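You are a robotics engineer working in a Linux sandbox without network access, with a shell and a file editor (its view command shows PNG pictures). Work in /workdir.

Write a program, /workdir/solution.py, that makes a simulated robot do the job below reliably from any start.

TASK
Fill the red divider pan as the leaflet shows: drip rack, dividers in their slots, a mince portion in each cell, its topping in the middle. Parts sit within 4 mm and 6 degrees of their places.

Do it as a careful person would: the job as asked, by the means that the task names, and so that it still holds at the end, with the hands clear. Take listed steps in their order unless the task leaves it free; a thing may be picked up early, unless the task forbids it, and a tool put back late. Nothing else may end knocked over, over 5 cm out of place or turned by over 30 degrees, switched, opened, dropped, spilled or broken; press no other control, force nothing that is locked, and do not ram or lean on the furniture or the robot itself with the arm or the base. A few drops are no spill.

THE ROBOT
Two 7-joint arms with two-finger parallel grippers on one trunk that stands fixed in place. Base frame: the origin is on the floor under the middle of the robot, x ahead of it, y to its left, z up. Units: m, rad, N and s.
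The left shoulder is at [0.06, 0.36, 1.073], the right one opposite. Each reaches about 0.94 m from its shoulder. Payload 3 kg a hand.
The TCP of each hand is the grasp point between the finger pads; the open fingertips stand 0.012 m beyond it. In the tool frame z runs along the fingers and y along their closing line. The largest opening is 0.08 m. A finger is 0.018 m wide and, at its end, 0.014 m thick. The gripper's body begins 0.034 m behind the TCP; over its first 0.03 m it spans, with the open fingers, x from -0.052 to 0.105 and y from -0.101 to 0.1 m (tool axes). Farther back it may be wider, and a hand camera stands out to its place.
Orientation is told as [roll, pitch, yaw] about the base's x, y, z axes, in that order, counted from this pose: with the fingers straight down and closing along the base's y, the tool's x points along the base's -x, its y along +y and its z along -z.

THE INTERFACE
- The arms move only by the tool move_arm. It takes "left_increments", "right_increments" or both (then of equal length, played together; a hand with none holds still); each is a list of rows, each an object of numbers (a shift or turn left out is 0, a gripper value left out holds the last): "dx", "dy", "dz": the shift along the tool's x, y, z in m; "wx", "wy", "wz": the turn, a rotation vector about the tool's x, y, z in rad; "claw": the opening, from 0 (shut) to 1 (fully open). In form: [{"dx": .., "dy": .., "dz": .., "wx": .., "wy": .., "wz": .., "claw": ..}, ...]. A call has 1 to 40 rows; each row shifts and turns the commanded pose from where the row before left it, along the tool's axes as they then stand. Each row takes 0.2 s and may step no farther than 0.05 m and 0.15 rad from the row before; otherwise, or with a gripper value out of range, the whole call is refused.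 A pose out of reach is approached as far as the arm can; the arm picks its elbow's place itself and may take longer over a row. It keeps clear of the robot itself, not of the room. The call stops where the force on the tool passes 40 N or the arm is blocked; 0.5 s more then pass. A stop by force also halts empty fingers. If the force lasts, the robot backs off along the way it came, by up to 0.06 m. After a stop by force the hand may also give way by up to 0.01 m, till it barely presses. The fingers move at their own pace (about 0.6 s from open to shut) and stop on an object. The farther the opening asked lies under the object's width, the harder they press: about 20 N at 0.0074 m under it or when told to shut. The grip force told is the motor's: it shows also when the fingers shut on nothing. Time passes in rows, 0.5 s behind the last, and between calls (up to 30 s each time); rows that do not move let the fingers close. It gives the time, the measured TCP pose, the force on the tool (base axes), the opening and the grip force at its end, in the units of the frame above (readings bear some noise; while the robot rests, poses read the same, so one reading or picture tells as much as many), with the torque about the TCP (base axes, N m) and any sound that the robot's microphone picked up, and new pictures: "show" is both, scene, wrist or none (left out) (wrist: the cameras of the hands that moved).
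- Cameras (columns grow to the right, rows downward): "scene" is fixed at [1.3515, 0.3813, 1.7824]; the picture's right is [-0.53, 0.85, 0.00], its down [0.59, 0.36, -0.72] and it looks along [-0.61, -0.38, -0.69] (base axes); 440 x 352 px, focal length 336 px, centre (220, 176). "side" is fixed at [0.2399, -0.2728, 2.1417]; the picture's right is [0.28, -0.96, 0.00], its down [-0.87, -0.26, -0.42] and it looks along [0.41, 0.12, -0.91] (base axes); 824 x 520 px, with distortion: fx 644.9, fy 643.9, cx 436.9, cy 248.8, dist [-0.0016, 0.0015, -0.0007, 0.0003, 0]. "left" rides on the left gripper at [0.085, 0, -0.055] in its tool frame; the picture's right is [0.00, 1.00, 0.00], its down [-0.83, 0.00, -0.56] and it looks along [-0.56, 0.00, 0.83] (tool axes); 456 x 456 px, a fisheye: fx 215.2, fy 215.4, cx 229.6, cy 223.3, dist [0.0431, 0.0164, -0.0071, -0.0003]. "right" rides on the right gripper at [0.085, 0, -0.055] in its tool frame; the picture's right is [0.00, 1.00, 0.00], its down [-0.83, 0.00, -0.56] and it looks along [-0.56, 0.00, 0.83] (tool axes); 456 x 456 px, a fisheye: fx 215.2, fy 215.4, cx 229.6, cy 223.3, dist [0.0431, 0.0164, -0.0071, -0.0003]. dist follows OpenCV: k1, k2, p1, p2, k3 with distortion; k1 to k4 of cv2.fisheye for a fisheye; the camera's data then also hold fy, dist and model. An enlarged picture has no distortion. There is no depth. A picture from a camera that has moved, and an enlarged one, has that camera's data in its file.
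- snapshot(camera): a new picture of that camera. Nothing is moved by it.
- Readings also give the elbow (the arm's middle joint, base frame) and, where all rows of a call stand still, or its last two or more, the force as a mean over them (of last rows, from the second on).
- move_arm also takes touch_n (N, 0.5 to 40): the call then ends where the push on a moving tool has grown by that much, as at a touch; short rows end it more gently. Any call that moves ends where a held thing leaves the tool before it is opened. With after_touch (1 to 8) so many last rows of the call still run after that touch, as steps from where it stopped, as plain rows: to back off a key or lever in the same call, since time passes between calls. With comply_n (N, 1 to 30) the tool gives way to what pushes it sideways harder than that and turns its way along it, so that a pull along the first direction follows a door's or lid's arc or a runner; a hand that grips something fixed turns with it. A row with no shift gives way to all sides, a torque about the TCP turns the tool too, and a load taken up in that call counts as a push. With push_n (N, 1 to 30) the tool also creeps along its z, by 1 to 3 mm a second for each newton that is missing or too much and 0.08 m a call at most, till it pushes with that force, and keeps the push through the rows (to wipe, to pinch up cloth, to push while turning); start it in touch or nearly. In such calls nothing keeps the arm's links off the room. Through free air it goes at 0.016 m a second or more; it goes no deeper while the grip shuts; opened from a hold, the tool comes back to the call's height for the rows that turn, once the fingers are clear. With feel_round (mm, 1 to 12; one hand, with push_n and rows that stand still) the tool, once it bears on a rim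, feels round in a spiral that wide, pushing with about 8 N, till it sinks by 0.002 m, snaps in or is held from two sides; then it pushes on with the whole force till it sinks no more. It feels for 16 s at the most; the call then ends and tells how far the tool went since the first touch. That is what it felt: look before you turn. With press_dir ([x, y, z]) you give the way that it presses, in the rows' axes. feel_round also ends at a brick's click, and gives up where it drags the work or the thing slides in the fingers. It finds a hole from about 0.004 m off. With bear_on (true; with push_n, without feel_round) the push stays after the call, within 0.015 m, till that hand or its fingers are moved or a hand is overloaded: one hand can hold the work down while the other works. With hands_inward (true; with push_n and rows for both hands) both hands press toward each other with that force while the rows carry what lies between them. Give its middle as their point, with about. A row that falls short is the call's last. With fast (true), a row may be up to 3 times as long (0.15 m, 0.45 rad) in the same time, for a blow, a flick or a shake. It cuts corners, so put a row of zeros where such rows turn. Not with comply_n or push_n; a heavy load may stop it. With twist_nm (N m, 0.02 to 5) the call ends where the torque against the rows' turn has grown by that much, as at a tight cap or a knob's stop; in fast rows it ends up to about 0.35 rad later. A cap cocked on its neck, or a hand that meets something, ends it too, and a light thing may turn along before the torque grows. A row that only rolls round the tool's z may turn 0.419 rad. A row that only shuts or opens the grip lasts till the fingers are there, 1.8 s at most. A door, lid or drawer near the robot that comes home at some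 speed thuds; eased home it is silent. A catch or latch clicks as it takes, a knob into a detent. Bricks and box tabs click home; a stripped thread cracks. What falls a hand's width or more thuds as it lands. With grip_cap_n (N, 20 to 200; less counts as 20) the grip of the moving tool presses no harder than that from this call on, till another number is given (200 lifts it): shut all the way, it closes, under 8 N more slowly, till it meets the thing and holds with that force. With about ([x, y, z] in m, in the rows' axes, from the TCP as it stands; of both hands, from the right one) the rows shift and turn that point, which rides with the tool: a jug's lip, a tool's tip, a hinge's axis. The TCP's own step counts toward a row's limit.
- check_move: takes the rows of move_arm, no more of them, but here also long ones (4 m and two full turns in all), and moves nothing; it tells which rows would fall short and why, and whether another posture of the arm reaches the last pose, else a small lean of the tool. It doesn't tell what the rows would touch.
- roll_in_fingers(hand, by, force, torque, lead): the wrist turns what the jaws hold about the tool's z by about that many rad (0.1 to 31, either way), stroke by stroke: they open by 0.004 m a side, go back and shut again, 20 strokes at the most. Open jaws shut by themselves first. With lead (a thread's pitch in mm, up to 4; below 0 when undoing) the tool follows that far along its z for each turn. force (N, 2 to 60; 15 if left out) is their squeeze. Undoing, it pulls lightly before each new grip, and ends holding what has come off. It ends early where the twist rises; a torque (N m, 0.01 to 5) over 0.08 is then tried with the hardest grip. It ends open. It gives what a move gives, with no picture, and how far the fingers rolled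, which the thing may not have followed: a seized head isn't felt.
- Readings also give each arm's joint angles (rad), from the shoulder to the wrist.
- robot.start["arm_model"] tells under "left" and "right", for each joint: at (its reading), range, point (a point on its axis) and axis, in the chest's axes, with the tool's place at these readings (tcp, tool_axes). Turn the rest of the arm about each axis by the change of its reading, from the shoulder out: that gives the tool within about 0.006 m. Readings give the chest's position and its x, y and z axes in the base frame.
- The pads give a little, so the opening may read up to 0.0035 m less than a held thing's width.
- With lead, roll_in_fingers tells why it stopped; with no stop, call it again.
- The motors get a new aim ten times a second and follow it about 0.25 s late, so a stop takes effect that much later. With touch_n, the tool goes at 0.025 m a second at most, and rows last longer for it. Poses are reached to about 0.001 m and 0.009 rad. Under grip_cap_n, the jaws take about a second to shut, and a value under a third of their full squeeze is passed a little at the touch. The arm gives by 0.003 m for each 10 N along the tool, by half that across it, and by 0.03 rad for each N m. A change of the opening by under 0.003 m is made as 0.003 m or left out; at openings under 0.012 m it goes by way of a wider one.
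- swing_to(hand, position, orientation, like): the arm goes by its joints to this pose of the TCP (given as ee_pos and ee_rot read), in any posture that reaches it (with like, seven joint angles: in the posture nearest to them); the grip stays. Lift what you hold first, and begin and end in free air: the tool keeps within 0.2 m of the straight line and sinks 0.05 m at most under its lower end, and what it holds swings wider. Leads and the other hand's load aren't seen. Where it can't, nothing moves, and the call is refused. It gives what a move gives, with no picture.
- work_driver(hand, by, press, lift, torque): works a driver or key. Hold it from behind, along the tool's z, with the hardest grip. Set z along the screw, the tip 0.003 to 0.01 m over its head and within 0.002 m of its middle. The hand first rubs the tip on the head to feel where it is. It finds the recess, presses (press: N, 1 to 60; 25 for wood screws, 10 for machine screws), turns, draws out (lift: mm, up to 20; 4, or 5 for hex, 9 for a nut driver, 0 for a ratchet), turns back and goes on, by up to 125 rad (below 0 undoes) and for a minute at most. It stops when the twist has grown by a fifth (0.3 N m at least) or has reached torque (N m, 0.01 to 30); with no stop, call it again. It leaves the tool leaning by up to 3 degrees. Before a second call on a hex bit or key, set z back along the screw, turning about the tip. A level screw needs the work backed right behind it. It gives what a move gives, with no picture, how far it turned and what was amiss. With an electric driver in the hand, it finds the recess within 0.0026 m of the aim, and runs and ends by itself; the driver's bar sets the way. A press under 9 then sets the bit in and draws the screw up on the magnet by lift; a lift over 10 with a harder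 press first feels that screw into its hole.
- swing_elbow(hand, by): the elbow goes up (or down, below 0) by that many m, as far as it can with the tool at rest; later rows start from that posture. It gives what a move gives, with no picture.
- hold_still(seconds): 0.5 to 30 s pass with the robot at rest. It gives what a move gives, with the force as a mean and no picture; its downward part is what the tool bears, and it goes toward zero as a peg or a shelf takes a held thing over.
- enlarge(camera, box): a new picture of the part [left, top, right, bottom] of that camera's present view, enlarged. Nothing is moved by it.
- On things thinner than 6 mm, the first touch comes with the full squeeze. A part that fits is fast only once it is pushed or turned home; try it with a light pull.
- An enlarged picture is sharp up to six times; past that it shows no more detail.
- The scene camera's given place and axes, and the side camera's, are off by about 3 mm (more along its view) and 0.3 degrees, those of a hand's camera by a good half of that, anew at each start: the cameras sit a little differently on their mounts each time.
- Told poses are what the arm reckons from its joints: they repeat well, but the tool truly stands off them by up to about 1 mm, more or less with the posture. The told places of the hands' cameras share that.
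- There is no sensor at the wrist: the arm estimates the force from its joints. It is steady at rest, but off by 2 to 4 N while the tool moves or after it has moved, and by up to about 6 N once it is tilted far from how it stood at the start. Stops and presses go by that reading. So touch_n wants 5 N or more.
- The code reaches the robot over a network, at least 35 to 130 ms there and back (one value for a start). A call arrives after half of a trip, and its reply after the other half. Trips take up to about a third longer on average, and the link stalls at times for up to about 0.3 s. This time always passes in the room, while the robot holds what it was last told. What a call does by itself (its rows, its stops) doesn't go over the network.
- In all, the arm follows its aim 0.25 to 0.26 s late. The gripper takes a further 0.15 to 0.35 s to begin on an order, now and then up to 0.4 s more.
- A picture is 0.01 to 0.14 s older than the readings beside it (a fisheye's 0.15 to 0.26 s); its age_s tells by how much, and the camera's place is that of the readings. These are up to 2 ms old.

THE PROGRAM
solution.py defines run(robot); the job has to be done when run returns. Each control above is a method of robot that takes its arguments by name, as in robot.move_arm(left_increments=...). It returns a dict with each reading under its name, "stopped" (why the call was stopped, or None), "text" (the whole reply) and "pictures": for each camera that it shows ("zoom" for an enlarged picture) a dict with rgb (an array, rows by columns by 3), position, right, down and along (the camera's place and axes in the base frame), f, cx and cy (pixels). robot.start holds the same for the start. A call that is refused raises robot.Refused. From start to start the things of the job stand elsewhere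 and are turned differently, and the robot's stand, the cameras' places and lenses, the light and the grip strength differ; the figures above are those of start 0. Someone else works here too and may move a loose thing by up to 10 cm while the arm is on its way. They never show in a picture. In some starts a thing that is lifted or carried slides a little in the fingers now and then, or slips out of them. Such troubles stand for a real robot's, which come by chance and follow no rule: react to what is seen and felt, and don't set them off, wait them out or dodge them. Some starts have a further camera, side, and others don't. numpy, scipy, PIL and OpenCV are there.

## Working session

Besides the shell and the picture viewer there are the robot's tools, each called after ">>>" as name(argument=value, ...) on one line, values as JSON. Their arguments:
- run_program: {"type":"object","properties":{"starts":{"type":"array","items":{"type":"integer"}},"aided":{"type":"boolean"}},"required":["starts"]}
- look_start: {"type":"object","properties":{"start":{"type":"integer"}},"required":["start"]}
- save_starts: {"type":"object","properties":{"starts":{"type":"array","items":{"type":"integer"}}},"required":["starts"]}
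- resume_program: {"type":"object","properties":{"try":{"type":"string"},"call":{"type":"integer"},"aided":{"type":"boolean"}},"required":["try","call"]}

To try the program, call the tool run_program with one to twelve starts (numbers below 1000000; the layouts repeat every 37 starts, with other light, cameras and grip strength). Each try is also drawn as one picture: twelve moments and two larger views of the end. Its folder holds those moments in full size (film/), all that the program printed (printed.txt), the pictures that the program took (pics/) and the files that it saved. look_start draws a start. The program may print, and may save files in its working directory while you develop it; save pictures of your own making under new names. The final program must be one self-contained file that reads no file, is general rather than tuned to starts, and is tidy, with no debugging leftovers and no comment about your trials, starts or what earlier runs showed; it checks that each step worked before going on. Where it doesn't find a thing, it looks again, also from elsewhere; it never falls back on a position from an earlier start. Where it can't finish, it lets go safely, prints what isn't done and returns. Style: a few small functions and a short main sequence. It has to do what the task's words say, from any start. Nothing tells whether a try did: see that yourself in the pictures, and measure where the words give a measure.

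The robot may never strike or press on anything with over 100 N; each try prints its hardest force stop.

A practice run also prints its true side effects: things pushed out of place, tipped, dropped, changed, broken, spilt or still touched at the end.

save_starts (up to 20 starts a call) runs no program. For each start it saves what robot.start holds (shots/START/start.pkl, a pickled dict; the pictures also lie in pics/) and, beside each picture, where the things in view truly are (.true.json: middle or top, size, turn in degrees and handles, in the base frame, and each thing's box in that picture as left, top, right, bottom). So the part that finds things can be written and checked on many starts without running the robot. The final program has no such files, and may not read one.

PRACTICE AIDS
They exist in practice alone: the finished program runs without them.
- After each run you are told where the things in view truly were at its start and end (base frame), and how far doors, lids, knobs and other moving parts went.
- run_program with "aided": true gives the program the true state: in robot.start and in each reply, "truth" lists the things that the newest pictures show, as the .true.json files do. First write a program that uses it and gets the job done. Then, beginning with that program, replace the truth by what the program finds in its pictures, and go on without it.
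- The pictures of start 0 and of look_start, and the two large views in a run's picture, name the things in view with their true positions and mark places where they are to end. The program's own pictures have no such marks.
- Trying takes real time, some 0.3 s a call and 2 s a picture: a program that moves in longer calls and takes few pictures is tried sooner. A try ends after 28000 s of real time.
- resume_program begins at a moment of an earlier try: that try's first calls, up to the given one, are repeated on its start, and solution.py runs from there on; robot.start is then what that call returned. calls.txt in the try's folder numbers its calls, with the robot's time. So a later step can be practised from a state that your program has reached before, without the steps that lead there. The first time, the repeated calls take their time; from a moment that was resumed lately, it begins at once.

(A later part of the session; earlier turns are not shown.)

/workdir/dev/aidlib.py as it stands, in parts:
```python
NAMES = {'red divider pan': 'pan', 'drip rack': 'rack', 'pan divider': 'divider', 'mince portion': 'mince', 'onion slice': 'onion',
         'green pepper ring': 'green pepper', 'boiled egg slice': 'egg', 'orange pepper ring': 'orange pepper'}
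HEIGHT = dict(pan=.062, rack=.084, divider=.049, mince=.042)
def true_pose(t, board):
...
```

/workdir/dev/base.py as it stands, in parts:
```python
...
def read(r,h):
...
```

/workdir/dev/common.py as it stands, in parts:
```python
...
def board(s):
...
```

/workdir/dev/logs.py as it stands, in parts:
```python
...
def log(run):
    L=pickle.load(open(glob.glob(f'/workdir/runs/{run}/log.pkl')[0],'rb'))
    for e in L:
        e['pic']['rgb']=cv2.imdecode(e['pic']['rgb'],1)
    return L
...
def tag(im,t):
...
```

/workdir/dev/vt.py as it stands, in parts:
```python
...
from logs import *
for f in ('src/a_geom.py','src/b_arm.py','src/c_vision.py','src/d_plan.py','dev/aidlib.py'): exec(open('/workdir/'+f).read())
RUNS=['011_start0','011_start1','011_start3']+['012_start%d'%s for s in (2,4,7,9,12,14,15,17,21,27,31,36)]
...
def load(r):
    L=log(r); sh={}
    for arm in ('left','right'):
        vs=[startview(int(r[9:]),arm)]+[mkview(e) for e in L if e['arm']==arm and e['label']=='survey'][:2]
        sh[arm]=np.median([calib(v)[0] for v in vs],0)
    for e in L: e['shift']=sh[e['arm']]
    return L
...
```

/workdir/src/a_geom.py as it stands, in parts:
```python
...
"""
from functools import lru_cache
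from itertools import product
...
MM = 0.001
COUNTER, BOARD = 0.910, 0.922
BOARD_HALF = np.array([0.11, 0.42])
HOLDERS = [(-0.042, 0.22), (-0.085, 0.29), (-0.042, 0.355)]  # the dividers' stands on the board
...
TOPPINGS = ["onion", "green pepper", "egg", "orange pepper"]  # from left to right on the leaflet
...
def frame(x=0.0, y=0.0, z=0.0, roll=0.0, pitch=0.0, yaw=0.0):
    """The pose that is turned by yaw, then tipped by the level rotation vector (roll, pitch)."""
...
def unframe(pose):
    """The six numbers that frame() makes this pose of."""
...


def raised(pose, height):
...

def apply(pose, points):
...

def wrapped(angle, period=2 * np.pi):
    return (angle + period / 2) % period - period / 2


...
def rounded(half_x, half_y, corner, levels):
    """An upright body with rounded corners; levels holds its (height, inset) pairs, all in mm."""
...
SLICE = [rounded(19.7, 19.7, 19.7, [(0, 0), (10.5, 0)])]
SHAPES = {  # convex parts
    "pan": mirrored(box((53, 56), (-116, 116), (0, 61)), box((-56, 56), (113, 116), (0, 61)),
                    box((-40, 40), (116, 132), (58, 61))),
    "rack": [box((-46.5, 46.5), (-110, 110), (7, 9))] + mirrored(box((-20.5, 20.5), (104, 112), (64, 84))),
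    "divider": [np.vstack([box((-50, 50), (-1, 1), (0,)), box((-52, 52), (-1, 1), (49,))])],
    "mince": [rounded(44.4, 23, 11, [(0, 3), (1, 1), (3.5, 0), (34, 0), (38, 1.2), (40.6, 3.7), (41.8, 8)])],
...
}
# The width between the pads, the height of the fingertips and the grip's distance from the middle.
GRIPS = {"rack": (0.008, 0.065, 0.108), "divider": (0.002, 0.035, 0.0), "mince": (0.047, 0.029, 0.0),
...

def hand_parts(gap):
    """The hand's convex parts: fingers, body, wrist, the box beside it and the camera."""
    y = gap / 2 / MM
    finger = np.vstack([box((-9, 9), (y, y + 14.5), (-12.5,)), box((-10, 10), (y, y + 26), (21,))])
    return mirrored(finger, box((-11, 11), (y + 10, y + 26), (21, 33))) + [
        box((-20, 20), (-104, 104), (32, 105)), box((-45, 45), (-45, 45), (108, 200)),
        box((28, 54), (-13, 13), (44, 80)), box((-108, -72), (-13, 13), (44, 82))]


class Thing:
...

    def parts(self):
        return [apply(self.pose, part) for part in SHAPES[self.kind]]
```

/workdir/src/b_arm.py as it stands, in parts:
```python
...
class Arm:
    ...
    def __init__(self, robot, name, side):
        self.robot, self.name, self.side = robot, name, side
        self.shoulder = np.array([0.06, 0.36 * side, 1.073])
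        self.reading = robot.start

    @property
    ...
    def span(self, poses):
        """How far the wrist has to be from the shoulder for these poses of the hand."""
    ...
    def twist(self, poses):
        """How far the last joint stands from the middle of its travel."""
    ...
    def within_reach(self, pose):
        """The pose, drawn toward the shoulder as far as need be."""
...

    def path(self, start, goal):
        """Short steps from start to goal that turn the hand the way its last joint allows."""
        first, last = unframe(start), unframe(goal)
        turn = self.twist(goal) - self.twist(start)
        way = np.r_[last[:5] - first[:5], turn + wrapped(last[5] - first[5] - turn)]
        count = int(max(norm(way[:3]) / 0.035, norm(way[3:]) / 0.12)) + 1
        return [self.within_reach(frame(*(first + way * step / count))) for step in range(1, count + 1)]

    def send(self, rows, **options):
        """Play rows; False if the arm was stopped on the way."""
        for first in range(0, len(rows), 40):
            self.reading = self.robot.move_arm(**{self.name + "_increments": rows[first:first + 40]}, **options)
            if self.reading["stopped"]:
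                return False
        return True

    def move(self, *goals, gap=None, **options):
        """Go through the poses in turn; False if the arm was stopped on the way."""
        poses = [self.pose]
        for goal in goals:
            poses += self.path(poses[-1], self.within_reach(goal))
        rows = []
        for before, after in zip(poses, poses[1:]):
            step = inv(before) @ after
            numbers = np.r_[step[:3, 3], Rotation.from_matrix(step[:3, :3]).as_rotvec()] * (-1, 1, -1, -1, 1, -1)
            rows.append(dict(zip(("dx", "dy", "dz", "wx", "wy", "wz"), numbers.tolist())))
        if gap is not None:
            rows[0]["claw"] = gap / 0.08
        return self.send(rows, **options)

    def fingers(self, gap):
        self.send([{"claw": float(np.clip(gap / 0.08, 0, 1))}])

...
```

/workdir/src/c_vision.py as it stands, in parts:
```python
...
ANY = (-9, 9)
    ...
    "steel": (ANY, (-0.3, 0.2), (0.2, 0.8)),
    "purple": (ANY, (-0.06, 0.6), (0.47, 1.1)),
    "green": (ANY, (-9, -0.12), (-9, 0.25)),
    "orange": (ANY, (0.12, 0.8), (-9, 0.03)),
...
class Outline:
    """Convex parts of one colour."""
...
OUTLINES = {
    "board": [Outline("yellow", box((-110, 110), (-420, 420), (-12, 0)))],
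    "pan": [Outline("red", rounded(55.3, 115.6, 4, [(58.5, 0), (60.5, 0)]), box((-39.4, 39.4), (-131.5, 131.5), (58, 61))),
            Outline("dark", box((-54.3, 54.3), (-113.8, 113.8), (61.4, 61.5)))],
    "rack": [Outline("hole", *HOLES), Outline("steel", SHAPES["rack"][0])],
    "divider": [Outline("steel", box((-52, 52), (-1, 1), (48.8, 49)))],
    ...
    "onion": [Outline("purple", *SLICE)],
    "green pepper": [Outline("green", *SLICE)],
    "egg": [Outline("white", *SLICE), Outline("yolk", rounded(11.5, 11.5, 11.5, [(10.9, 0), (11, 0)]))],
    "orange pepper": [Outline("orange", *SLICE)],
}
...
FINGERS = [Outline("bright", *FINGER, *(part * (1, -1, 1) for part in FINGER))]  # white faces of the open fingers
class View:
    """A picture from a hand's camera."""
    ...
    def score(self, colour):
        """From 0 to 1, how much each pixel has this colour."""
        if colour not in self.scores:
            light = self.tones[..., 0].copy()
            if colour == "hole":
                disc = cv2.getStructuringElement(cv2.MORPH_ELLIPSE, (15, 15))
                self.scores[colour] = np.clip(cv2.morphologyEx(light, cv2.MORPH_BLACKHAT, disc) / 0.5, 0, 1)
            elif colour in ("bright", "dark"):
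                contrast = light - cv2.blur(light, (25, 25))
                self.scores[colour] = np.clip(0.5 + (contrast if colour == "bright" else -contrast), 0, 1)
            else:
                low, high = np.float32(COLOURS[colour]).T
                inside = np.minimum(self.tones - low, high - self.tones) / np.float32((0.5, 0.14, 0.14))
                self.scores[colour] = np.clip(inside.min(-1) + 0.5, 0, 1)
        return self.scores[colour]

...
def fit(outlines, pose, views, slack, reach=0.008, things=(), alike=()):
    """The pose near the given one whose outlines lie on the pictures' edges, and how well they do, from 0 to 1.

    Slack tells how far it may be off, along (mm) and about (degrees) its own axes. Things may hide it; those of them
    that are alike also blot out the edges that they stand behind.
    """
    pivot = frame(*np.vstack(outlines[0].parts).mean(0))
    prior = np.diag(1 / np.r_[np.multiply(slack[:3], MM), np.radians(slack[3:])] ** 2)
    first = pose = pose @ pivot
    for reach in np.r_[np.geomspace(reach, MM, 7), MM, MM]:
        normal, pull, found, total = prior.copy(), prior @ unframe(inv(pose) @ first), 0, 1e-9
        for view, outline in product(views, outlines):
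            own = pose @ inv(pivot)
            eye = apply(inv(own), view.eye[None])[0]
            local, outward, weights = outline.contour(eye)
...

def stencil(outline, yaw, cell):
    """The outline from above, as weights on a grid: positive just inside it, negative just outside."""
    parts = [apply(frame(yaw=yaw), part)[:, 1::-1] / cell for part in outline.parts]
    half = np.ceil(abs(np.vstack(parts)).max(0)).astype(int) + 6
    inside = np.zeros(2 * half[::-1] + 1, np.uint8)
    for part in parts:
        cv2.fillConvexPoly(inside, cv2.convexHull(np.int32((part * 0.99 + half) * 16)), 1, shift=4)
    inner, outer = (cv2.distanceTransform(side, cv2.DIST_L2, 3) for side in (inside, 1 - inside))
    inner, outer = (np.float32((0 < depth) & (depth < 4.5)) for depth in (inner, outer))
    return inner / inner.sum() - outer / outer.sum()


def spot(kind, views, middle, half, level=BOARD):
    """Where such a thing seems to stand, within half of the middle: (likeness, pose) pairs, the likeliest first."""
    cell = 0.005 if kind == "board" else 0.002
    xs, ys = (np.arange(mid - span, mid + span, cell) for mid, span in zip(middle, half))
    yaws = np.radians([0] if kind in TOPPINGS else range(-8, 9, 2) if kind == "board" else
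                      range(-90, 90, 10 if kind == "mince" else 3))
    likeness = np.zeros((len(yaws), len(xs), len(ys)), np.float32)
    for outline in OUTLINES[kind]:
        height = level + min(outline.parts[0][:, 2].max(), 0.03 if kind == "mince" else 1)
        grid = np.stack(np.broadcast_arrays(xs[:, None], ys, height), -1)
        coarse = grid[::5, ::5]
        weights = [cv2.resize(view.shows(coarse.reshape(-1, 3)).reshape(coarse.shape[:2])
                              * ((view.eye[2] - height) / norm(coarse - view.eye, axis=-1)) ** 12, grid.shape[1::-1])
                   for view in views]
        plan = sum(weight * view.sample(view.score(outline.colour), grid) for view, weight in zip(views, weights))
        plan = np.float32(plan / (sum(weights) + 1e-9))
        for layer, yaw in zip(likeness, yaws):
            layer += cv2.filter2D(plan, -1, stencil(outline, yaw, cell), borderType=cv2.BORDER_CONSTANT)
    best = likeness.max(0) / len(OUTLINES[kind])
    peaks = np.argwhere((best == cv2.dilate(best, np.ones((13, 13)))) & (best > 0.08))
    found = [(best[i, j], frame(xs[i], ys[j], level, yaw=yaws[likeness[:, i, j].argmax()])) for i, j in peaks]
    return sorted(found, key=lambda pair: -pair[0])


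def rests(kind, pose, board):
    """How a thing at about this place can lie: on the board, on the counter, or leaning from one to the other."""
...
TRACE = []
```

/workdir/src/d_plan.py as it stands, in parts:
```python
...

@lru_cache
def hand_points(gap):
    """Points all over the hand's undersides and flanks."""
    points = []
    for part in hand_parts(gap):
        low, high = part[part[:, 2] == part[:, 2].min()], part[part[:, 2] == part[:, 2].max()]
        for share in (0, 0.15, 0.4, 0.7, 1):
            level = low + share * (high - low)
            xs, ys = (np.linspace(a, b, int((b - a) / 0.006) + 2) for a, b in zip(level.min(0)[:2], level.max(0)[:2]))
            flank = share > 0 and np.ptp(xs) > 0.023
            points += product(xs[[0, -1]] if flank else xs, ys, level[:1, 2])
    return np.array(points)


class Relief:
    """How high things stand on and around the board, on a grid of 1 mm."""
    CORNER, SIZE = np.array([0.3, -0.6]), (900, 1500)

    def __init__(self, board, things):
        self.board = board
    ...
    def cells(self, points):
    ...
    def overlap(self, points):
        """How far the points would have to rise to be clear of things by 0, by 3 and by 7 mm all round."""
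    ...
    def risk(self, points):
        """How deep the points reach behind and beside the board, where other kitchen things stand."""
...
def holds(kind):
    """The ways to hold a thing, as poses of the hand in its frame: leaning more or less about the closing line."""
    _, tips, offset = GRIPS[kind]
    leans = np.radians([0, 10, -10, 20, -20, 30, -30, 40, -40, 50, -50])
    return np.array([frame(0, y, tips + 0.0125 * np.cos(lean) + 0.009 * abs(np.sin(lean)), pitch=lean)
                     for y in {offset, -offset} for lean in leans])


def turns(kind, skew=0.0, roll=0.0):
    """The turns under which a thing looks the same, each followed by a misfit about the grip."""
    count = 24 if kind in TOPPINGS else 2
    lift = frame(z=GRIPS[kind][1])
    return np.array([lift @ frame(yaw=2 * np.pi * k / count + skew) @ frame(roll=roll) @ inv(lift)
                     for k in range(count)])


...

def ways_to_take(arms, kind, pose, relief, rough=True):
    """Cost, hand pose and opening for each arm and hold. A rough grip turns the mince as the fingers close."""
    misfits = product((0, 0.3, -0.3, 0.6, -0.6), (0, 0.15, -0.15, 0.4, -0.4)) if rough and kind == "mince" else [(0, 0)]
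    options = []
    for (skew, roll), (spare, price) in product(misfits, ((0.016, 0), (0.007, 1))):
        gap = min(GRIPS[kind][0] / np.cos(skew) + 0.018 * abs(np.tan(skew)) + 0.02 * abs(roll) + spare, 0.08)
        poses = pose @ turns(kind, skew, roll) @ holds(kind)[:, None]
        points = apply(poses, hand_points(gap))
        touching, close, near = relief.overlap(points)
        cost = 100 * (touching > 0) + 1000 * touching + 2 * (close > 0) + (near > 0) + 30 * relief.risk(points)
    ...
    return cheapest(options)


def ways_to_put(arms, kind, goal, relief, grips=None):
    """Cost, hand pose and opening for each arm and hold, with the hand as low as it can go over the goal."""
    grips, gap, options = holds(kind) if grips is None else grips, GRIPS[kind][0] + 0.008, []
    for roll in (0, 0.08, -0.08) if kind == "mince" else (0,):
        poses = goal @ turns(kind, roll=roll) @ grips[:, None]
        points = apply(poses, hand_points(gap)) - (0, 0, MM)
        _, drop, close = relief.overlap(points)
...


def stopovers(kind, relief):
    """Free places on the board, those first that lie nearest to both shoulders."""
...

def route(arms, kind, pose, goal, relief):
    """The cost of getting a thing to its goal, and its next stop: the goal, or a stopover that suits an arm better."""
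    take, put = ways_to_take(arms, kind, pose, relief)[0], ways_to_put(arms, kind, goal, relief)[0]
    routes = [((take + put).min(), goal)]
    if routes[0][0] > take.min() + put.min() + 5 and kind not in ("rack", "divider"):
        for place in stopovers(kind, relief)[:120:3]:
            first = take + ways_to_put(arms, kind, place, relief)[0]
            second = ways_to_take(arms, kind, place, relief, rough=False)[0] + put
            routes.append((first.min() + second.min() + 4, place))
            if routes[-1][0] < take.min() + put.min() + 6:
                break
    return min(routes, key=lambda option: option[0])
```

```bash
cd /workdir && python - <<'E'
s=open('src/a_geom.py').read()
a=s.index('# The width between the pads'); b=s.index('def hand_parts')
s=s[:a]+'''Grip = namedtuple("Grip", "width tips offset force")  # between the pads; fingertips' height; off the middle; least squeeze
GRIPS = {"rack": Grip(0.008, 0.065, 0.108, None), "divider": Grip(0.002, 0.035, 0.0, None),
         "mince": Grip(0.047, 0.024, 0.0, 3.3), **{name: Grip(0.040, 0.002, 0.0, 1.5) for name in TOPPINGS}}


'''+s[b:]
s=s.replace('from functools import','from collections import namedtuple\nfrom functools import')
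s=s.replace('''    def parts(self):
        return [apply(self.pose, part) for part in SHAPES[self.kind]]''','''    def parts(self):
        return [apply(self.pose, part) for part in SHAPES[self.kind]]

    def middle(self):
        return apply(self.pose, np.vstack(SHAPES[self.kind])).mean(0)

    def holds(self, point):
        """Whether the point lies within this thing's bounds."""
        local, corners = apply(inv(self.pose), point[None])[0], np.vstack(SHAPES[self.kind])
        return ((corners.min(0) - 0.005 < local) & (local < corners.max(0) + 0.005)).all()''')
s=s.replace('def wrapped(','''def apart(pose, other):
    return norm(pose[:3, 3] - other[:3, 3])


def wrapped(''')
open('src/a_geom.py','w').write(s)

s=open('src/b_arm.py').read()
s=s.replace('''        self.reading = robot.start
''','''        self.reading, self.mount_errors = robot.start, []
''')
a=s.index('    def path('); b=s.index('    def send(')
s=s[:a]+'''    def path(self, *goals, step=0.035):
        """Short steps from here through the goals that turn the hand the way its last joint allows."""
        poses = [self.pose]
        for goal in map(self.within_reach, goals):
            first, last = unframe(poses[-1]), unframe(goal)
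            turn = self.twist(goal) - self.twist(poses[-1])
            way = np.r_[last[:5] - first[:5], turn + wrapped(last[5] - first[5] - turn)]
            count = int(max(norm(way[:3]) / step, norm(way[3:]) / 0.12)) + 1
            poses += [self.within_reach(frame(*(first + way * (index + 1) / count))) for index in range(count)]
        return np.array(poses)

'''+s[b:]
s=s.replace('''        poses = [self.pose]
        for goal in goals:
            poses += self.path(poses[-1], self.within_reach(goal))
        rows = []
''','''        poses, rows = self.path(*goals), []
''')
a=s.index('    def fingers(')
s=s[:a]+'''    def fingers(self, gap, wait=0, **options):
        self.send([{"claw": float(np.clip(gap / 0.08, 0, 1))}] + [{}] * wait, **options)

    def pinch(self, kind):
        """Shut the fingers on steel, or on food just far enough to bear it."""
        width, *_, force = GRIPS[kind]
        if force is None:
            return self.fingers(0, grip_cap_n=200)
        asked = width - 0.0012 - force / 3300
        for _ in range(5):
            self.fingers(asked, 4, grip_cap_n=20)
            if self.squeeze > force or self.gap < width - 0.006:
                return
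            asked -= min(force + 1.3 - self.squeeze, 4.5) / 3000
            self.fingers(self.gap + 0.005)

    def has(self, kind):
        return self.squeeze > 0.5 and self.gap > 0.5 * GRIPS[kind].width

    def view(self):
        """The last picture, with the camera's place set right by where the open fingers show."""
        view = View(self.reading["pictures"][self.name], self.pose, self.gap)
        if self.gap > 0.0797 and len(self.mount_errors) < 7:
            self.mount_errors.append(mount_error(view))
        view.eye -= self.pose[:3, :3] @ np.median(self.mount_errors or [np.zeros(3)], 0)
        return view

    def look(self):
        self.send([{}] * 5, show="wrist")
        return self.view()
'''
open('src/b_arm.py','w').write(s)

s=open('src/c_vision.py').read()
s=s.replace('def stencil(','''def mount_error(view):
    """How far the camera's told place is off, in the hand's axes."""
    body = copy(view)
    body.fingers = view.fingers[4:]
    return (inv(view.hand) @ fit(FINGERS, view.hand, [body], (2, 2, 2, 0.01, 0.01, 0.01), 0.003)[0])[:3, 3]


def stencil(''')
s=s.replace('''    "purple": (ANY, (-0.06, 0.6), (0.47, 1.1)),
''','')
s=s.replace('''            elif colour in ("bright", "dark"):''','''            elif colour == "purple":
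                self.scores[colour] = np.clip((self.tones[..., 2] - 0.3) / 0.35, 0, 1)
            elif colour in ("bright", "dark"):''')
s=s.replace('''[Outline("white", *SLICE), Outline("yolk", rounded(11.5, 11.5, 11.5, [(10.9, 0), (11, 0)]))]''','''[Outline("yolk", rounded(11.5, 11.5, 11.5, [(10.4, 0), (10.5, 0)])), Outline("white", *SLICE)]''')
s=s.replace('''    for outline in OUTLINES[kind]:
        height''','''    outlines = OUTLINES[kind][:1] if kind == "egg" else OUTLINES[kind]
    for outline in outlines:
        height''').replace("likeness.max(0) / len(OUTLINES[kind])","likeness.max(0) / len(outlines)")
s=s.replace("pivot = frame(*np.vstack(outlines[0].parts).mean(0))","pivot = frame(*np.vstack(outlines[-1].parts).mean(0))")
open('src/c_vision.py','w').write(s)
s=open('src/a_geom.py').read()
s=s.replace('from functools import','from copy import copy\nfrom functools import')
open('src/a_geom.py','w').write(s)

s=open('src/d_plan.py').read()
a=s.index('@lru_cache'); b=s.index('        low, high = part')
s=s[:a]+'''def surface(parts):
    """Points all over the undersides and flanks of these parts."""
    points = []
    for part in parts:
'''+s[b:]
s=s.replace('''        for share in (0, 0.15, 0.4, 0.7, 1):
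            level = low + share * (high - low)
''','''        for share in (0, 0.15, 0.4, 0.7, 1):
            level = low + share * (high - low) if len(part) == 8 else part * (1, 1, share)
''')
s=s.replace('''    return np.array(points)

''','''    return np.array(points)


@lru_cache
def hand_points(gap):
    return surface(hand_parts(gap))

''',1)
s=s.replace("_, tips, offset = GRIPS[kind]","_, tips, offset, _ = GRIPS[kind]").replace("GRIPS[kind][1]","GRIPS[kind].tips").replace("GRIPS[kind][0]","GRIPS[kind].width")
s=s.replace('''    for roll in (0, 0.08, -0.08) if kind == "mince" else (0,):
        poses = goal @ turns(kind, roll=roll)''','''    for roll in rolls:
        poses = goal @ turns(kind, roll=roll)''').replace("def ways_to_put(arms, kind, goal, relief, grips=None):","def ways_to_put(arms, kind, goal, relief, grips=None, rolls=(0,)):")
s=s.replace("def ways_to_take(arms, kind, pose, relief, rough=True):","def ways_to_take(arms, kind, pose, relief, rough=False):")
s=s.replace("Cost, hand pose and opening for each arm and hold. A rough grip turns the mince as the fingers close.","Cost, hand pose and opening for each arm and hold. A rough grip may take the mince askew.")
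a=s.index('def route(')
s=s[:a]+'''def route(arms, kind, pose, goal, relief):
    """The cost of getting a thing to its goal, and the stopover at which it had best be gripped anew, if any."""
    put = ways_to_put(arms, kind, goal, relief)[0]
    routes = [((ways_to_take(arms, kind, pose, relief)[0] + put).min(), None)]
    if routes[0][0] > put.min() + 7 and kind not in ("rack", "divider"):
        take = ways_to_take(arms, kind, pose, relief, rough=True)[0]
        for place in stopovers(kind, relief)[:120:3] if routes[0][0] > take.min() + put.min() + 7 else ():
            first = take + ways_to_put(arms, kind, place, relief)[0]
            second = ways_to_take(arms, kind, place, relief)[0] + put
            routes.append((first.min() + second.min() + 6, place))
            if routes[-1][0] < take.min() + put.min() + 8:
                break
    return min(routes, key=lambda option: option[0])


def carriage(arm, kind, hold, end, relief, detours):
    """Poses that bring a held thing to above the end, low, and by the detour that crosses the fewest things."""
    load, ways = apply(inv(hold), surface(SHAPES[kind])), []
    for detour in detours:
        poses = arm.path(detour @ end, end, step=0.025)
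        poses[:, 2, 3] = COUNTER
        points = apply(poses, np.vstack([load, hand_points(round(arm.gap, 3))]))
        heights = COUNTER + np.maximum(relief.overlap(points)[2], relief.risk(points)) + 0.012
        heights[-1] = max(heights[-1], end[2, 3] + 0.008)
        poses[:, 2, 3] = np.maximum.reduce([np.pad(heights, 2, "edge")[k:k + len(heights)] for k in range(5)])
        below = relief.grown[0][relief.cells(points[:, :len(load)])]
        middles = apply(inv(relief.board), (poses @ inv(hold))[:, :3, 3])
        cost = 1 + 8 * (below > BOARD + 0.02).any(1) + 40 * (middles[:, 0] < -BOARD_HALF[0])
        ways.append((cost.sum() + 100 * (arm.span(detour @ end) > arm.REACH), poses))
    return min(ways, key=lambda way: way[0])[1]
'''
open('src/d_plan.py','w').write(s)
E
cat > src/e_job.py <<'E'


# ---------------------------------------------------------------- the job

Step = namedtuple("Step", "kind along height")  # where a part belongs, along the pan and above its underside
STEPS = ([Step("rack", 0.0, 0.004)] + [Step("divider", along, 0.0125) for along in (0.0545, 0.0, -0.0545)]
         + [Step("mince", along, 0.013) for along in CELLS]
         + [Step(kind, along, 0.0548) for kind, along in zip(TOPPINGS, CELLS)])
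SEEN = 0.42  # how well an outline has to fit for the thing to count as seen


class Kitchen:
    def __init__(self, robot):
        self.arms = [Arm(robot, "left", 1), Arm(robot, "right", -1)]
        self.busy = self.arms[0]
        self.board = self.pan = None
        self.loose, self.placed = [], {}

    def others(self, thing=None):
        return [other for other in (self.pan, *self.loose, *self.placed.values()) if other not in (None, thing)]

    def relief(self, without=None):
        return Relief(self.board, self.others(without))

    # -------- getting about

    def park(self, arm):
        home = frame(0.42, 0.4 * arm.side, 1.2)
        if apart(arm.pose, home) > 0.02:
            arm.move(raised(arm.pose, max(BOARD + 0.17 - arm.pose[2, 3], 0)), home)

    def travel(self, arm, pose, height=0.15, **options):
        """Go up, across and down to the pose, with the other arm out of the way."""
        self.park(self.arms[arm is self.arms[0]])
        self.busy = arm
        if apart(pose, arm.pose) < 0.03 and abs(arm.twist(pose) - arm.twist(arm.pose)) < 0.3:
            return arm.move(pose, **options)
        return arm.move(*(raised(end, max(BOARD + height - end[2, 3], 0)) for end in (arm.pose, pose)), pose, **options)

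    def look_down(self, place, height, holder=None):
        """A picture from as nearly above the place as an arm can get."""
        options = []
        for arm, yaw in product([holder] if holder else self.arms, np.arange(8) * np.pi / 4):
            wanted = frame(*place[:2], BOARD + height, yaw=yaw) @ frame(0.04)
            pose = arm.within_reach(wanted)
            cost = apart(pose, wanted) + 0.03 * (arm is not self.busy) + 0.012 * abs(arm.twist(pose) - arm.twist(arm.pose))
            options.append((cost + (abs(arm.twist(pose)) > 2.2), arm, pose))
        _, arm, pose = min(options, key=lambda option: option[0])
        self.travel(arm, pose, 0.19, gap=None if holder else 0.08)
        return arm.look()

    # -------- finding things

    def fit(self, thing, pose, views, slack, reach):
        others = self.others(thing)
        alike = [other for other in others if other.kind == thing.kind == "mince"]
        return fit(OUTLINES[thing.kind], pose, views, slack, reach, others, alike)

    def measure(self, thing, views, reach=0.005):
        """Set a loose thing's pose right by the pictures; how well it then fits them."""
        tries = [(thing.pose, SLACK.get(thing.kind, (4, 4, 3, 5, 5, 3)), 0)]
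        if GRIPS[thing.kind].force:
            tries += [(pose, (8, 8, 0.7, 0.5, 0.5, 8) if pose[2, 2] > 0.999 else (8, 8, 2, 3, 3, 8), 0.08)
                      for pose in rests(thing.kind, thing.pose, self.board)]
        fits = [(*self.fit(thing, pose, views, slack, reach), bonus) for pose, slack, bonus in tries]
        thing.pose, quality, _ = max(fits, key=lambda result: result[1] + result[2])
        return quality

    def search(self, kind, views, middle, half, count=1):
        """Add to the loose things up to so many of this kind that lie within half of the middle."""
        rated = []
        for likeness, pose in spot(kind, views, middle, half)[:2 * count + 4]:
            thing = Thing(kind, pose)
            if not any(other.holds(thing.middle()) for other in self.others() if other.kind != "rack"):
                quality = self.measure(thing, nearest(views, pose), 0.008)
                astray = np.maximum(abs(apply(inv(self.board), thing.middle()[None])[0, :2]) - BOARD_HALF - 0.03, 0)
                rated.append((likeness * quality - norm(astray), quality, thing))
        found = []
        for rating, quality, thing in sorted(rated, key=lambda entry: -entry[0]):
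            if rating > 0.06 and quality > SEEN and not any(other.holds(thing.middle()) for other in found):
                found.append(thing)
        self.loose += found[:count]
        return found[:count]

    def locate_pan(self, views):
        """Find the pan, where it was or elsewhere; what lies in it moves along. True if it is seen."""
        inside = list(self.placed.values())
        pose, quality = fit(OUTLINES["pan"], self.pan.pose, views, SLACK["pan"], 0.006, inside) if self.pan else (None, 0)
        if quality < 0.5:
            fits = [fit(OUTLINES["pan"], pose, nearest(views, pose), SLACK["pan"], 0.008)
                    for _, pose in spot("pan", views, self.board[:2, 3], BOARD_HALF + 0.08)[:3]]
            pose, quality = max(fits + [(pose, quality)], key=lambda result: result[1])
        if quality > SEEN:
            self.set_pan(pose)
        return quality > SEEN

    def set_pan(self, pose):
        if self.pan is None:
            self.pan = Thing("pan", pose if pose[1, 1] > 0 else pose @ frame(yaw=np.pi))
        x, y, _, _, _, yaw = unframe(pose)
        before = unframe(self.pan.pose)[5]
        pose = frame(x, y, BOARD, yaw=before + wrapped(yaw - before, np.pi))
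        for thing in self.placed.values():
            thing.pose = pose @ inv(self.pan.pose) @ thing.pose
        self.pan.pose = pose

    def find_board(self):
        """True once the board shows in the hands' pictures, taken from other places if need be."""
        views = [arm.view() for arm in self.arms]
        for x in (0.55, 0.7, None):
            found = spot("board", views, (0.65, 0.1), (0.35, 0.7))
            if found and found[0][0] > 0.3:
                self.board = found[0][1]
                return True
            views += [self.look_down((x, y), 0.3) for y in (0.4, -0.2) if x]
        return False

    def survey(self, sideways=0.0):
        """Look over the whole board and note where the pan and all parts that aren't yet in it are."""
        places = sorted((0.32, 0.11, -0.11, -0.32), key=lambda y: -y * self.busy.side)
        views = [self.look_down((self.board @ frame(sideways, y + sideways))[:2, 3], 0.25) for y in places]
        for _, pose in spot("board", views, self.board[:2, 3], BOARD_HALF + 0.1)[:1]:
            x, y, *_, yaw = unframe(fit(OUTLINES["board"], pose, views, (10, 10, 1, 0.2, 0.2, 2), 0.008)[0])
            self.board = frame(x, y, BOARD, yaw=yaw)
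        self.loose = []
        if not self.locate_pan(views):
            return
        for x, y in HOLDERS:
            divider = Thing("divider", self.board @ frame(x, y, yaw=np.pi / 2))
            if self.missing("divider") and self.measure(divider, nearest(views, divider.pose), 0.003) > SEEN:
                self.loose.append(divider)
        for kind in ("rack", "mince", "green pepper", "orange pepper", "egg", "onion"):
            if self.missing(kind):
                self.search(kind, views, self.board[:2, 3], BOARD_HALF + 0.13, self.missing(kind))

    def missing(self, kind):
        return sum(step.kind == kind for step in STEPS) - sum(thing.kind == kind for thing in self.others())

    # -------- taking and putting

    def goal(self, step):
        """Where a part is to be let go. Mince has to pass the rack's handles; a topping follows its mince half way."""
        x, y = 0, step.along
        if step.kind == "mince":
            y = np.clip(y, *self.offset(STEPS[0])[1] + np.array([-0.0803, 0.0803]))
        if step.kind in TOPPINGS:
            x, y = (x, y) + self.offset(Step("mince", y, 0.013))[:2] / 2
        return self.pan.pose @ frame(x, y, step.height)

    def offset(self, step):
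        """How a placed part is shifted and turned from its place."""
        place, thing = self.pan.pose @ frame(0, step.along, step.height), self.placed[step]
        *_, roll, pitch, yaw = unframe(inv(place) @ thing.pose)
        shift = (thing.middle() - Thing(step.kind, place).middle()) @ place[:3, :3]
        return np.r_[shift, roll, pitch, 0 if step.kind in TOPPINGS else wrapped(yaw, np.pi)]

    def approach(self, thing, goal, rough):
        """Bring the open hand over the thing till a close look bears out where it is. Gives arm, hold and grip."""
        arms = self.arms
        for _ in range(4):
            relief = self.relief(thing)
            cost, poses, gaps = ways_to_take(arms, thing.kind, thing.pose, relief, rough)
            cost = cost + ways_to_put(arms, thing.kind, goal, relief)[0]
            best = np.unravel_index(cost.argmin(), cost.shape)
            if cost[best] > 100:
                break
            arm, grip, before = arms[best[0]], poses[best], thing.pose
            self.travel(arm, raised(grip, 0.045), gap=gaps[best])
            if self.measure(thing, [arm.look()]) < SEEN:
                break
            if apart(thing.pose, before) < 0.007 and thing.pose[:3, 2] @ before[:3, 2] > 0.99:
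                variant = max(before @ turns(thing.kind), key=lambda pose: np.trace(inv(grip) @ pose @ holds(thing.kind)[best[1]]))
                return arm, inv(variant) @ grip, thing.pose @ inv(before) @ grip
        return None

    def take(self, thing, goal, rough):
        """Grip the thing and lift it a little. Gives the arm and its hold, or None."""
        arm, hold, grip = self.approach(thing, goal, rough) or (None, None, None)
        if arm is None:
            return None
        gap, up = arm.gap, frame(*thing.pose[:3, 2] * 0.02) @ grip
        arm.move(raised(up, arm.pose[2, 3] - up[2, 3]), up)
        if arm.move(grip, touch_n=7) or apart(arm.pose, grip) < 0.003:
            arm.pinch(thing.kind)
            if arm.has(thing.kind) and arm.gap < GRIPS[thing.kind].width + (0.012 if rough else 0.004):
                for _ in range(3):
                    if arm.move(up) or not arm.has(thing.kind):
                        break
                if arm.has(thing.kind):
                    return arm, hold
        self.let_go(arm, gap)
        return None

    def let_go(self, arm, gap):
        arm.fingers(gap)
        arm.move(raised(arm.pose, 0.012), touch_n=8)
        arm.move(raised(arm.pose, 0.04))

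    def put(self, arm, thing, hold, step, stopover=None):
        """Carry the thing to its place, or to the stopover, and let it go there. False if it is lost on the way."""
        kind, relief = thing.kind, self.relief(thing)
        inward = np.sign(step.along) * -0.004 if stopover is None and abs(step.along) > 0.07 else 0

        def release():
            goal = self.goal(step) if stopover is None else stopover
            rolls = (0,) if stopover is None else (0, 0.2, -0.2)
            return ways_to_put([arm], kind, goal, relief, hold[None], rolls)[1][0, 0]

        def shift(x, y):
            return self.pan.pose @ frame(x, y) @ inv(self.pan.pose)

        for attempt in range(5):
            aim = release()
            detours = [shift(x, 0) for x in ((0, 0.115, -0.115) if stopover is None and not attempt else (0,))]
            arrived = arm.move(*carriage(arm, kind, hold, shift(0, inward) @ aim, relief, detours))
            if arrived and arm.has(kind):
                view = arm.look()
                hold = self.measure_held(arm, thing, hold, view)
                if stopover is None and not self.check_pan(arm, thing, view, attempt):
                    relief = self.relief(thing)
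                elif norm((release() - aim)[:2, 3]) < 0.005:
                    break
            if not arm.has(kind):
                self.let_go(arm, GRIPS[kind].width + 0.008)
                return False
        aim = release()
        self.lower(arm, kind, aim, shift(0, inward) @ aim, (aim @ inv(hold))[2, 3])
        held = arm.has(kind)
        self.let_go(arm, arm.gap + 0.009)
        return held

    def lower(self, arm, kind, aim, beside, underside):
        """Come down beside the aim, where that is clear of the rack's handle, then go over to it."""
        arm.move(raised(beside, arm.pose[2, 3] - beside[2, 3]))
        clear = max(BOARD + 0.064 - underside, 0) if kind == "mince" else 0
        way = [raised(beside, clear), raised(aim, clear), aim] if apart(aim, beside) > MM else [aim]
        for pose in way:
            arm.move(pose, touch_n=6)

    def measure_held(self, arm, thing, hold, view):
        """The hold as the picture shows it, since things slide in the fingers."""
        thing.pose = arm.pose @ inv(hold)
        if thing.kind != "divider":
            slack = {"rack": (2, 1, 3, 2, 2, 1), "mince": (2, 0.7, 4, 2, 3, 2)}.get(thing.kind, (1.5, 0.5, 2, 1, 3, 0.01))
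            pose, quality = self.fit(thing, thing.pose, [view], slack, 0.004)
            thing.pose = pose if quality > SEEN else thing.pose
        return inv(thing.pose) @ arm.pose

    def check_pan(self, arm, thing, view, attempt):
        """True if the pan is about where it was; else it is looked for from higher up."""
        pose, quality = self.fit(self.pan, self.pan.pose, [view], (2, 2, 1, 0.2, 0.2, 1), 0.003)
        if quality > SEEN and apart(pose, self.pan.pose) < 0.004 and thing.kind not in TOPPINGS:
            self.set_pan(pose)
        elif quality < SEEN and attempt < 2:
            self.locate_pan([self.look_down(self.pan.pose[:2, 3], 0.22, arm)])
            return False
        return True

    def inspect(self, steps):
        """Look into the pan and note which of these parts are in it, and how they lie."""
        views = [self.look_down(self.pan.pose[:2, 3], 0.205)]
        if not self.locate_pan(views):
            return
        for step in steps:
            thing = self.placed.get(step) or Thing(step.kind, self.goal(step))
            thing.pose, quality = self.fit(thing, thing.pose, views, PLACED_SLACK.get(step.kind, (4, 4, 1, 2, 2, 0.01)), 0.004)
            self.placed.pop(step, None)
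            if quality > SEEN:
                self.placed[step] = thing

    def sits(self, step):
        return step in self.placed and norm(self.offset(step)[:2]) < 0.0037 and norm(self.offset(step)[3:]) < 0.1

    def fill(self, step):
        """Bring a part to its place, with new looks and new tries if it is moved, lost or lands badly."""
        for attempt in range(7):
            if step in self.placed and (self.sits(step) or step.kind == "mince" or attempt > 3):
                break
            if step in self.placed:
                self.loose.append(self.placed.pop(step))
            routes = [(*route(self.arms, step.kind, thing.pose, self.goal(step), self.relief(thing)), thing)
                      for thing in self.loose if thing.kind == step.kind]
            cost, stopover, thing = min(routes, default=(np.inf, None, None),
                                        key=lambda option: option[0] + 20 * apart(option[2].pose, self.pan.pose))
            taken = cost < 100 and self.take(thing, self.goal(step) if stopover is None else stopover, stopover is not None)
            if taken and self.put(taken[0], thing, taken[1], step, stopover) and stopover is not None:
                thing.pose = stopover
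                continue
            if taken:
                self.loose.remove(thing)
                self.inspect([step])
            if step not in self.placed:
                self.survey(0.03 * (attempt % 3 - 1) * bool(attempt))
        return step in self.placed


SLACK = {"pan": (8, 8, 1, 0.2, 0.2, 4), "rack": (8, 8, 5, 3, 3, 4), "divider": (1.5, 3, 1, 0.3, 0.3, 2)}
PLACED_SLACK = {"rack": (3, 3, 3, 2, 2, 2), "divider": (1, 3, 2, 0.3, 1, 2), "mince": (4, 3, 1, 1, 1, 3)}


def nearest(views, pose):
    return sorted(views, key=lambda view: norm(view.eye - pose[:3, 3]))[:2]


def run(robot):
    kitchen = Kitchen(robot)
    if kitchen.find_board():
        for sideways in (0, -0.04, 0.04):
            kitchen.survey(sideways)
            if kitchen.pan and not any(kitchen.missing(step.kind) for step in STEPS):
                break
        if kitchen.pan:
            all(kitchen.fill(step) for step in STEPS)
    for arm in kitchen.arms:
        kitchen.park(arm)
    for step in STEPS:
        if not kitchen.sits(step):
            print("Not done:", step)
E
sed -i 's/^PITCH = 0.055 .*/CELLS = [0.0825, 0.0275, -0.0275, -0.0825]  # their middles along the pan/' src/a_geom.py
cat > dev/spy.py <<'E'


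import pickle, time
LOG = []; KITCHEN = []; LAST = {}
def note(*a):
    t = max(arm.reading['time_s'] for arm in KITCHEN[0].arms)
    print(f'{t:.0f}', *[np.round(x, 2).tolist() if isinstance(x, (np.ndarray, float, np.floating)) else x for x in a], file=open('notes.txt', 'a'))
def things_of(r):
    t = r.get('truth') or []
    return t['things'] if isinstance(t, dict) else t
def versus(thing):
    k = KITCHEN[0]; c = [t for T in LAST.values() for t in T if NAMES.get(t['name']) == thing.kind]
    if not c: return ''
    mid = apply(thing.pose, np.array([[0, 0, HEIGHT.get(thing.kind, .011) / 2]]))[0]
    t = min(c, key=lambda t: norm(t['centre'] - mid)); x = unframe(thing.pose)
    yaw = 0 if thing.kind in TOPPINGS else np.degrees(wrapped(x[5] - unframe(true_pose(t, k.board))[5], np.pi))
    return f"err{((mid - t['centre']) / MM).round(1).tolist()} tilt {np.degrees(norm(x[3:5])):.0f}/{t['tilt']} yaw {yaw:.1f}"
def spy(cls, name):
    def deco(f):
        old = getattr(cls, name)
        setattr(cls, name, lambda self, *a, **k: f(old, self, *a, **k))
    return deco
@spy(Kitchen, '__init__')
def _(old, self, robot): old(self, robot); KITCHEN.append(self)
@spy(Arm, 'view')
def _(old, self):
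    v = old(self); k = KITCHEN[0]; T = things_of(self.reading); f = __import__('sys')._getframe(2); chain = []
    while f and len(chain) < 12: chain.append(f.f_code.co_name); f = f.f_back
    label = next((c for c in chain if c in ('survey', 'inspect', 'approach', 'put', 'find_board', 'check_pan', 'recover')), chain[0])
    if label != 'survey': LAST.clear()
    LAST[len(LOG) % 4] = T; p = v.lens; TRACE.clear()
    LOG.append(dict(label=label, kind=getattr(k, 'now', None), pic=dict(p, rgb=cv2.imencode('.png', p['rgb'])[1]), truth=T, arm=self.name, pose=self.pose, gap=self.gap,
                    shift=self.pose[:3, :3].T @ (v.eye - p['position']), things=[(t.kind, t.pose) for t in k.others()], board=k.board, placed={tuple(s): t.pose for s, t in k.placed.items()}, t=self.reading['time_s']))
    pickle.dump(LOG[-1], open('log.pks', 'ab')); LOG[-1] = None
    return v
@spy(Arm, 'send')
def _(old, self, rows, **o):
    r = old(self, rows, **o)
    if not r: note('STOP', str(self.reading['stopped'])[11:75], self.pose[:3, 3] * 1000, self.gap * 1000, self.squeeze)
    if self.reading.get('sound'): note('SOUND', self.reading['sound'])
    return r
@spy(Arm, 'pinch')
def _(old, self, kind): old(self, kind); note('pinch', self.name, self.gap * 1000, self.squeeze, 'lean', np.degrees(unframe(self.pose)[3:]).round())
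@spy(Kitchen, 'survey')
def _(old, self, *a):
    old(self, *a); note('SURVEY', len(LOG) - 1, 'missing', [s.kind for s in STEPS if self.missing(s.kind)])
    for t in self.others():
        v = versus(t)
        if t not in self.placed.values() and v and (norm(eval(v[3:v.index(']') + 1])) > 3.5 or abs(eval(v.split()[-3].replace('/', '-'))) > 5): note('  ', t.kind, v)
@spy(Kitchen, 'measure')
def _(old, self, thing, views, *a):
    q = old(self, thing, views, *a)
    if not a: note('pre', len(LOG) - 1, thing.kind, q, versus(thing))
    return q
@spy(Kitchen, 'measure_held')
def _(old, self, arm, thing, hold, view):
    h = old(self, arm, thing, hold, view); d = unframe(hold @ inv(h)); note('held', len(LOG) - 1, (d[:3] / MM).round(1), np.degrees(d[3:]).round(), versus(thing)); return h
@spy(Kitchen, 'check_pan')
def _(old, self, *a):
    b = self.pan.pose; r = old(self, *a)
    if not r or apart(b, self.pan.pose) > .0025: note('PAN', r, (self.pan.pose - b)[:2, 3] / MM, versus(self.pan))
    return r
@spy(Kitchen, 'inspect')
def _(old, self, steps):
    old(self, steps)
    for s in steps:
        c = [t for T in LAST.values() for t in T]; tr = ''
        pan = [t for t in c if NAMES.get(t['name']) == 'pan']; mine = [t for t in c if NAMES.get(t['name']) == s.kind]
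        if pan and mine:
            P = max(true_pose(pan[0], self.board) @ turns('mince'), key=lambda P: np.trace(P.T @ self.pan.pose)) @ frame(0, s.along, s.height + HEIGHT.get(s.kind, .011) / 2)
            t = min(mine, key=lambda t: norm(t['centre'] - P[:3, 3])); tr = f"true {(apply(inv(P), np.array([t['centre']]))[0] / MM).round(1).tolist()} {t['tilt']}"
        note('PUT' if self.sits(s) else 'BAD', len(LOG) - 1, s.kind, round(s.along * 1000), *([(self.offset(s)[:3] / MM).round(1), np.degrees(self.offset(s)[3:]).round()] if s in self.placed else ['unseen']), tr)
@spy(Kitchen, 'fill')
def _(old, self, step): self.now = step.kind; return old(self, step)
@spy(Kitchen, 'put')
def _(old, self, arm, thing, hold, step, stopover=None):
    r = old(self, arm, thing, hold, step, stopover)
    if not r or stopover is not None: note('LOST' if not r else 'RELAY', thing.kind)
    return r
plain_run = run
def run(robot):
    try: plain_run(robot)
    finally: note('cpu', time.process_time(), __import__('resource').getrusage(0).ru_maxrss // 1000)
E
cat > dev/build.sh <<'E'
#!/bin/bash
cd /workdir
if [ "$1" = dev ]; then cat src/a_geom.py src/c_vision.py src/b_arm.py src/d_plan.py src/e_job.py dev/aidlib.py dev/spy.py > solution.py
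else cat src/a_geom.py src/c_vision.py src/b_arm.py src/d_plan.py src/e_job.py | grep -v TRACE > solution.py; fi
python -c "import solution" && rm -rf __pycache__
E
chmod +x dev/build.sh; python - <<'E'
s=open('/workdir/dev/logs.py').read()
s=s.replace("    L=pickle.load(open(glob.glob(f'/workdir/runs/{run}/log.pkl')[0],'rb'))\n","""    f=glob.glob(f'/workdir/runs/{run}/log.pk?')[0]
    if f.endswith('l'): L=pickle.load(open(f,'rb'))
    else:
        L=[]; h=open(f,'rb')
        while h.peek(1): L.append(pickle.load(h))
""")
open('/workdir/dev/logs.py','w').write(s)
s=open('/workdir/dev/vt.py').read()
s=s.replace("'src/d_plan.py',","'src/d_plan.py','src/e_job.py',").replace("    L=log(r); sh={}\n","    L=log(r); sh={}\n    if 'shift' in L[0]: return L\n")
open('/workdir/dev/vt.py','w').write(s)
E
dev/build.sh dev; python -m pyflakes solution.py 2>&1 | head
```

```text
python3.13: No module named pyflakes
```

```bash
cd /workdir; ls; ls src dev runs | head -80; wc -l src/*.py solution.py; cat dev/build.sh
```

```text
dev
out
pics
runs
shots
solution.py
src
start0
dev:
aid1.py
aidlib.py
base.py
build.sh
cal.py
common.py
d005.npy
d007.npy
logs.py
meas.py
mont.py
plantest.py
reach.py
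spy.py
t_grip.py
t_off.py
vt.py

runs:
002_start1
004_start0
005_start0
006_start0
007_start0
008_start15
009_start0
010_start0
011_start0
011_start1
011_start3
012_start12
012_start14
012_start15
012_start17
012_start2
012_start21
012_start27
012_start31
012_start36
012_start4
012_start7
012_start9
013_start12

src:
a_geom.py
b_arm.py
c_vision.py
d_plan.py
e_job.py
   112 src/a_geom.py
   108 src/b_arm.py
   239 src/c_vision.py
   162 src/d_plan.py
   318 src/e_job.py
  1046 solution.py
  1985 total
#!/bin/bash
cd /workdir
if [ "$1" = dev ]; then cat src/a_geom.py src/c_vision.py src/b_arm.py src/d_plan.py src/e_job.py dev/aidlib.py dev/spy.py > solution.py
else cat src/a_geom.py src/c_vision.py src/b_arm.py src/d_plan.py src/e_job.py | grep -v TRACE > solution.py; fi
python -c "import solution" && rm -rf __pycache__
```

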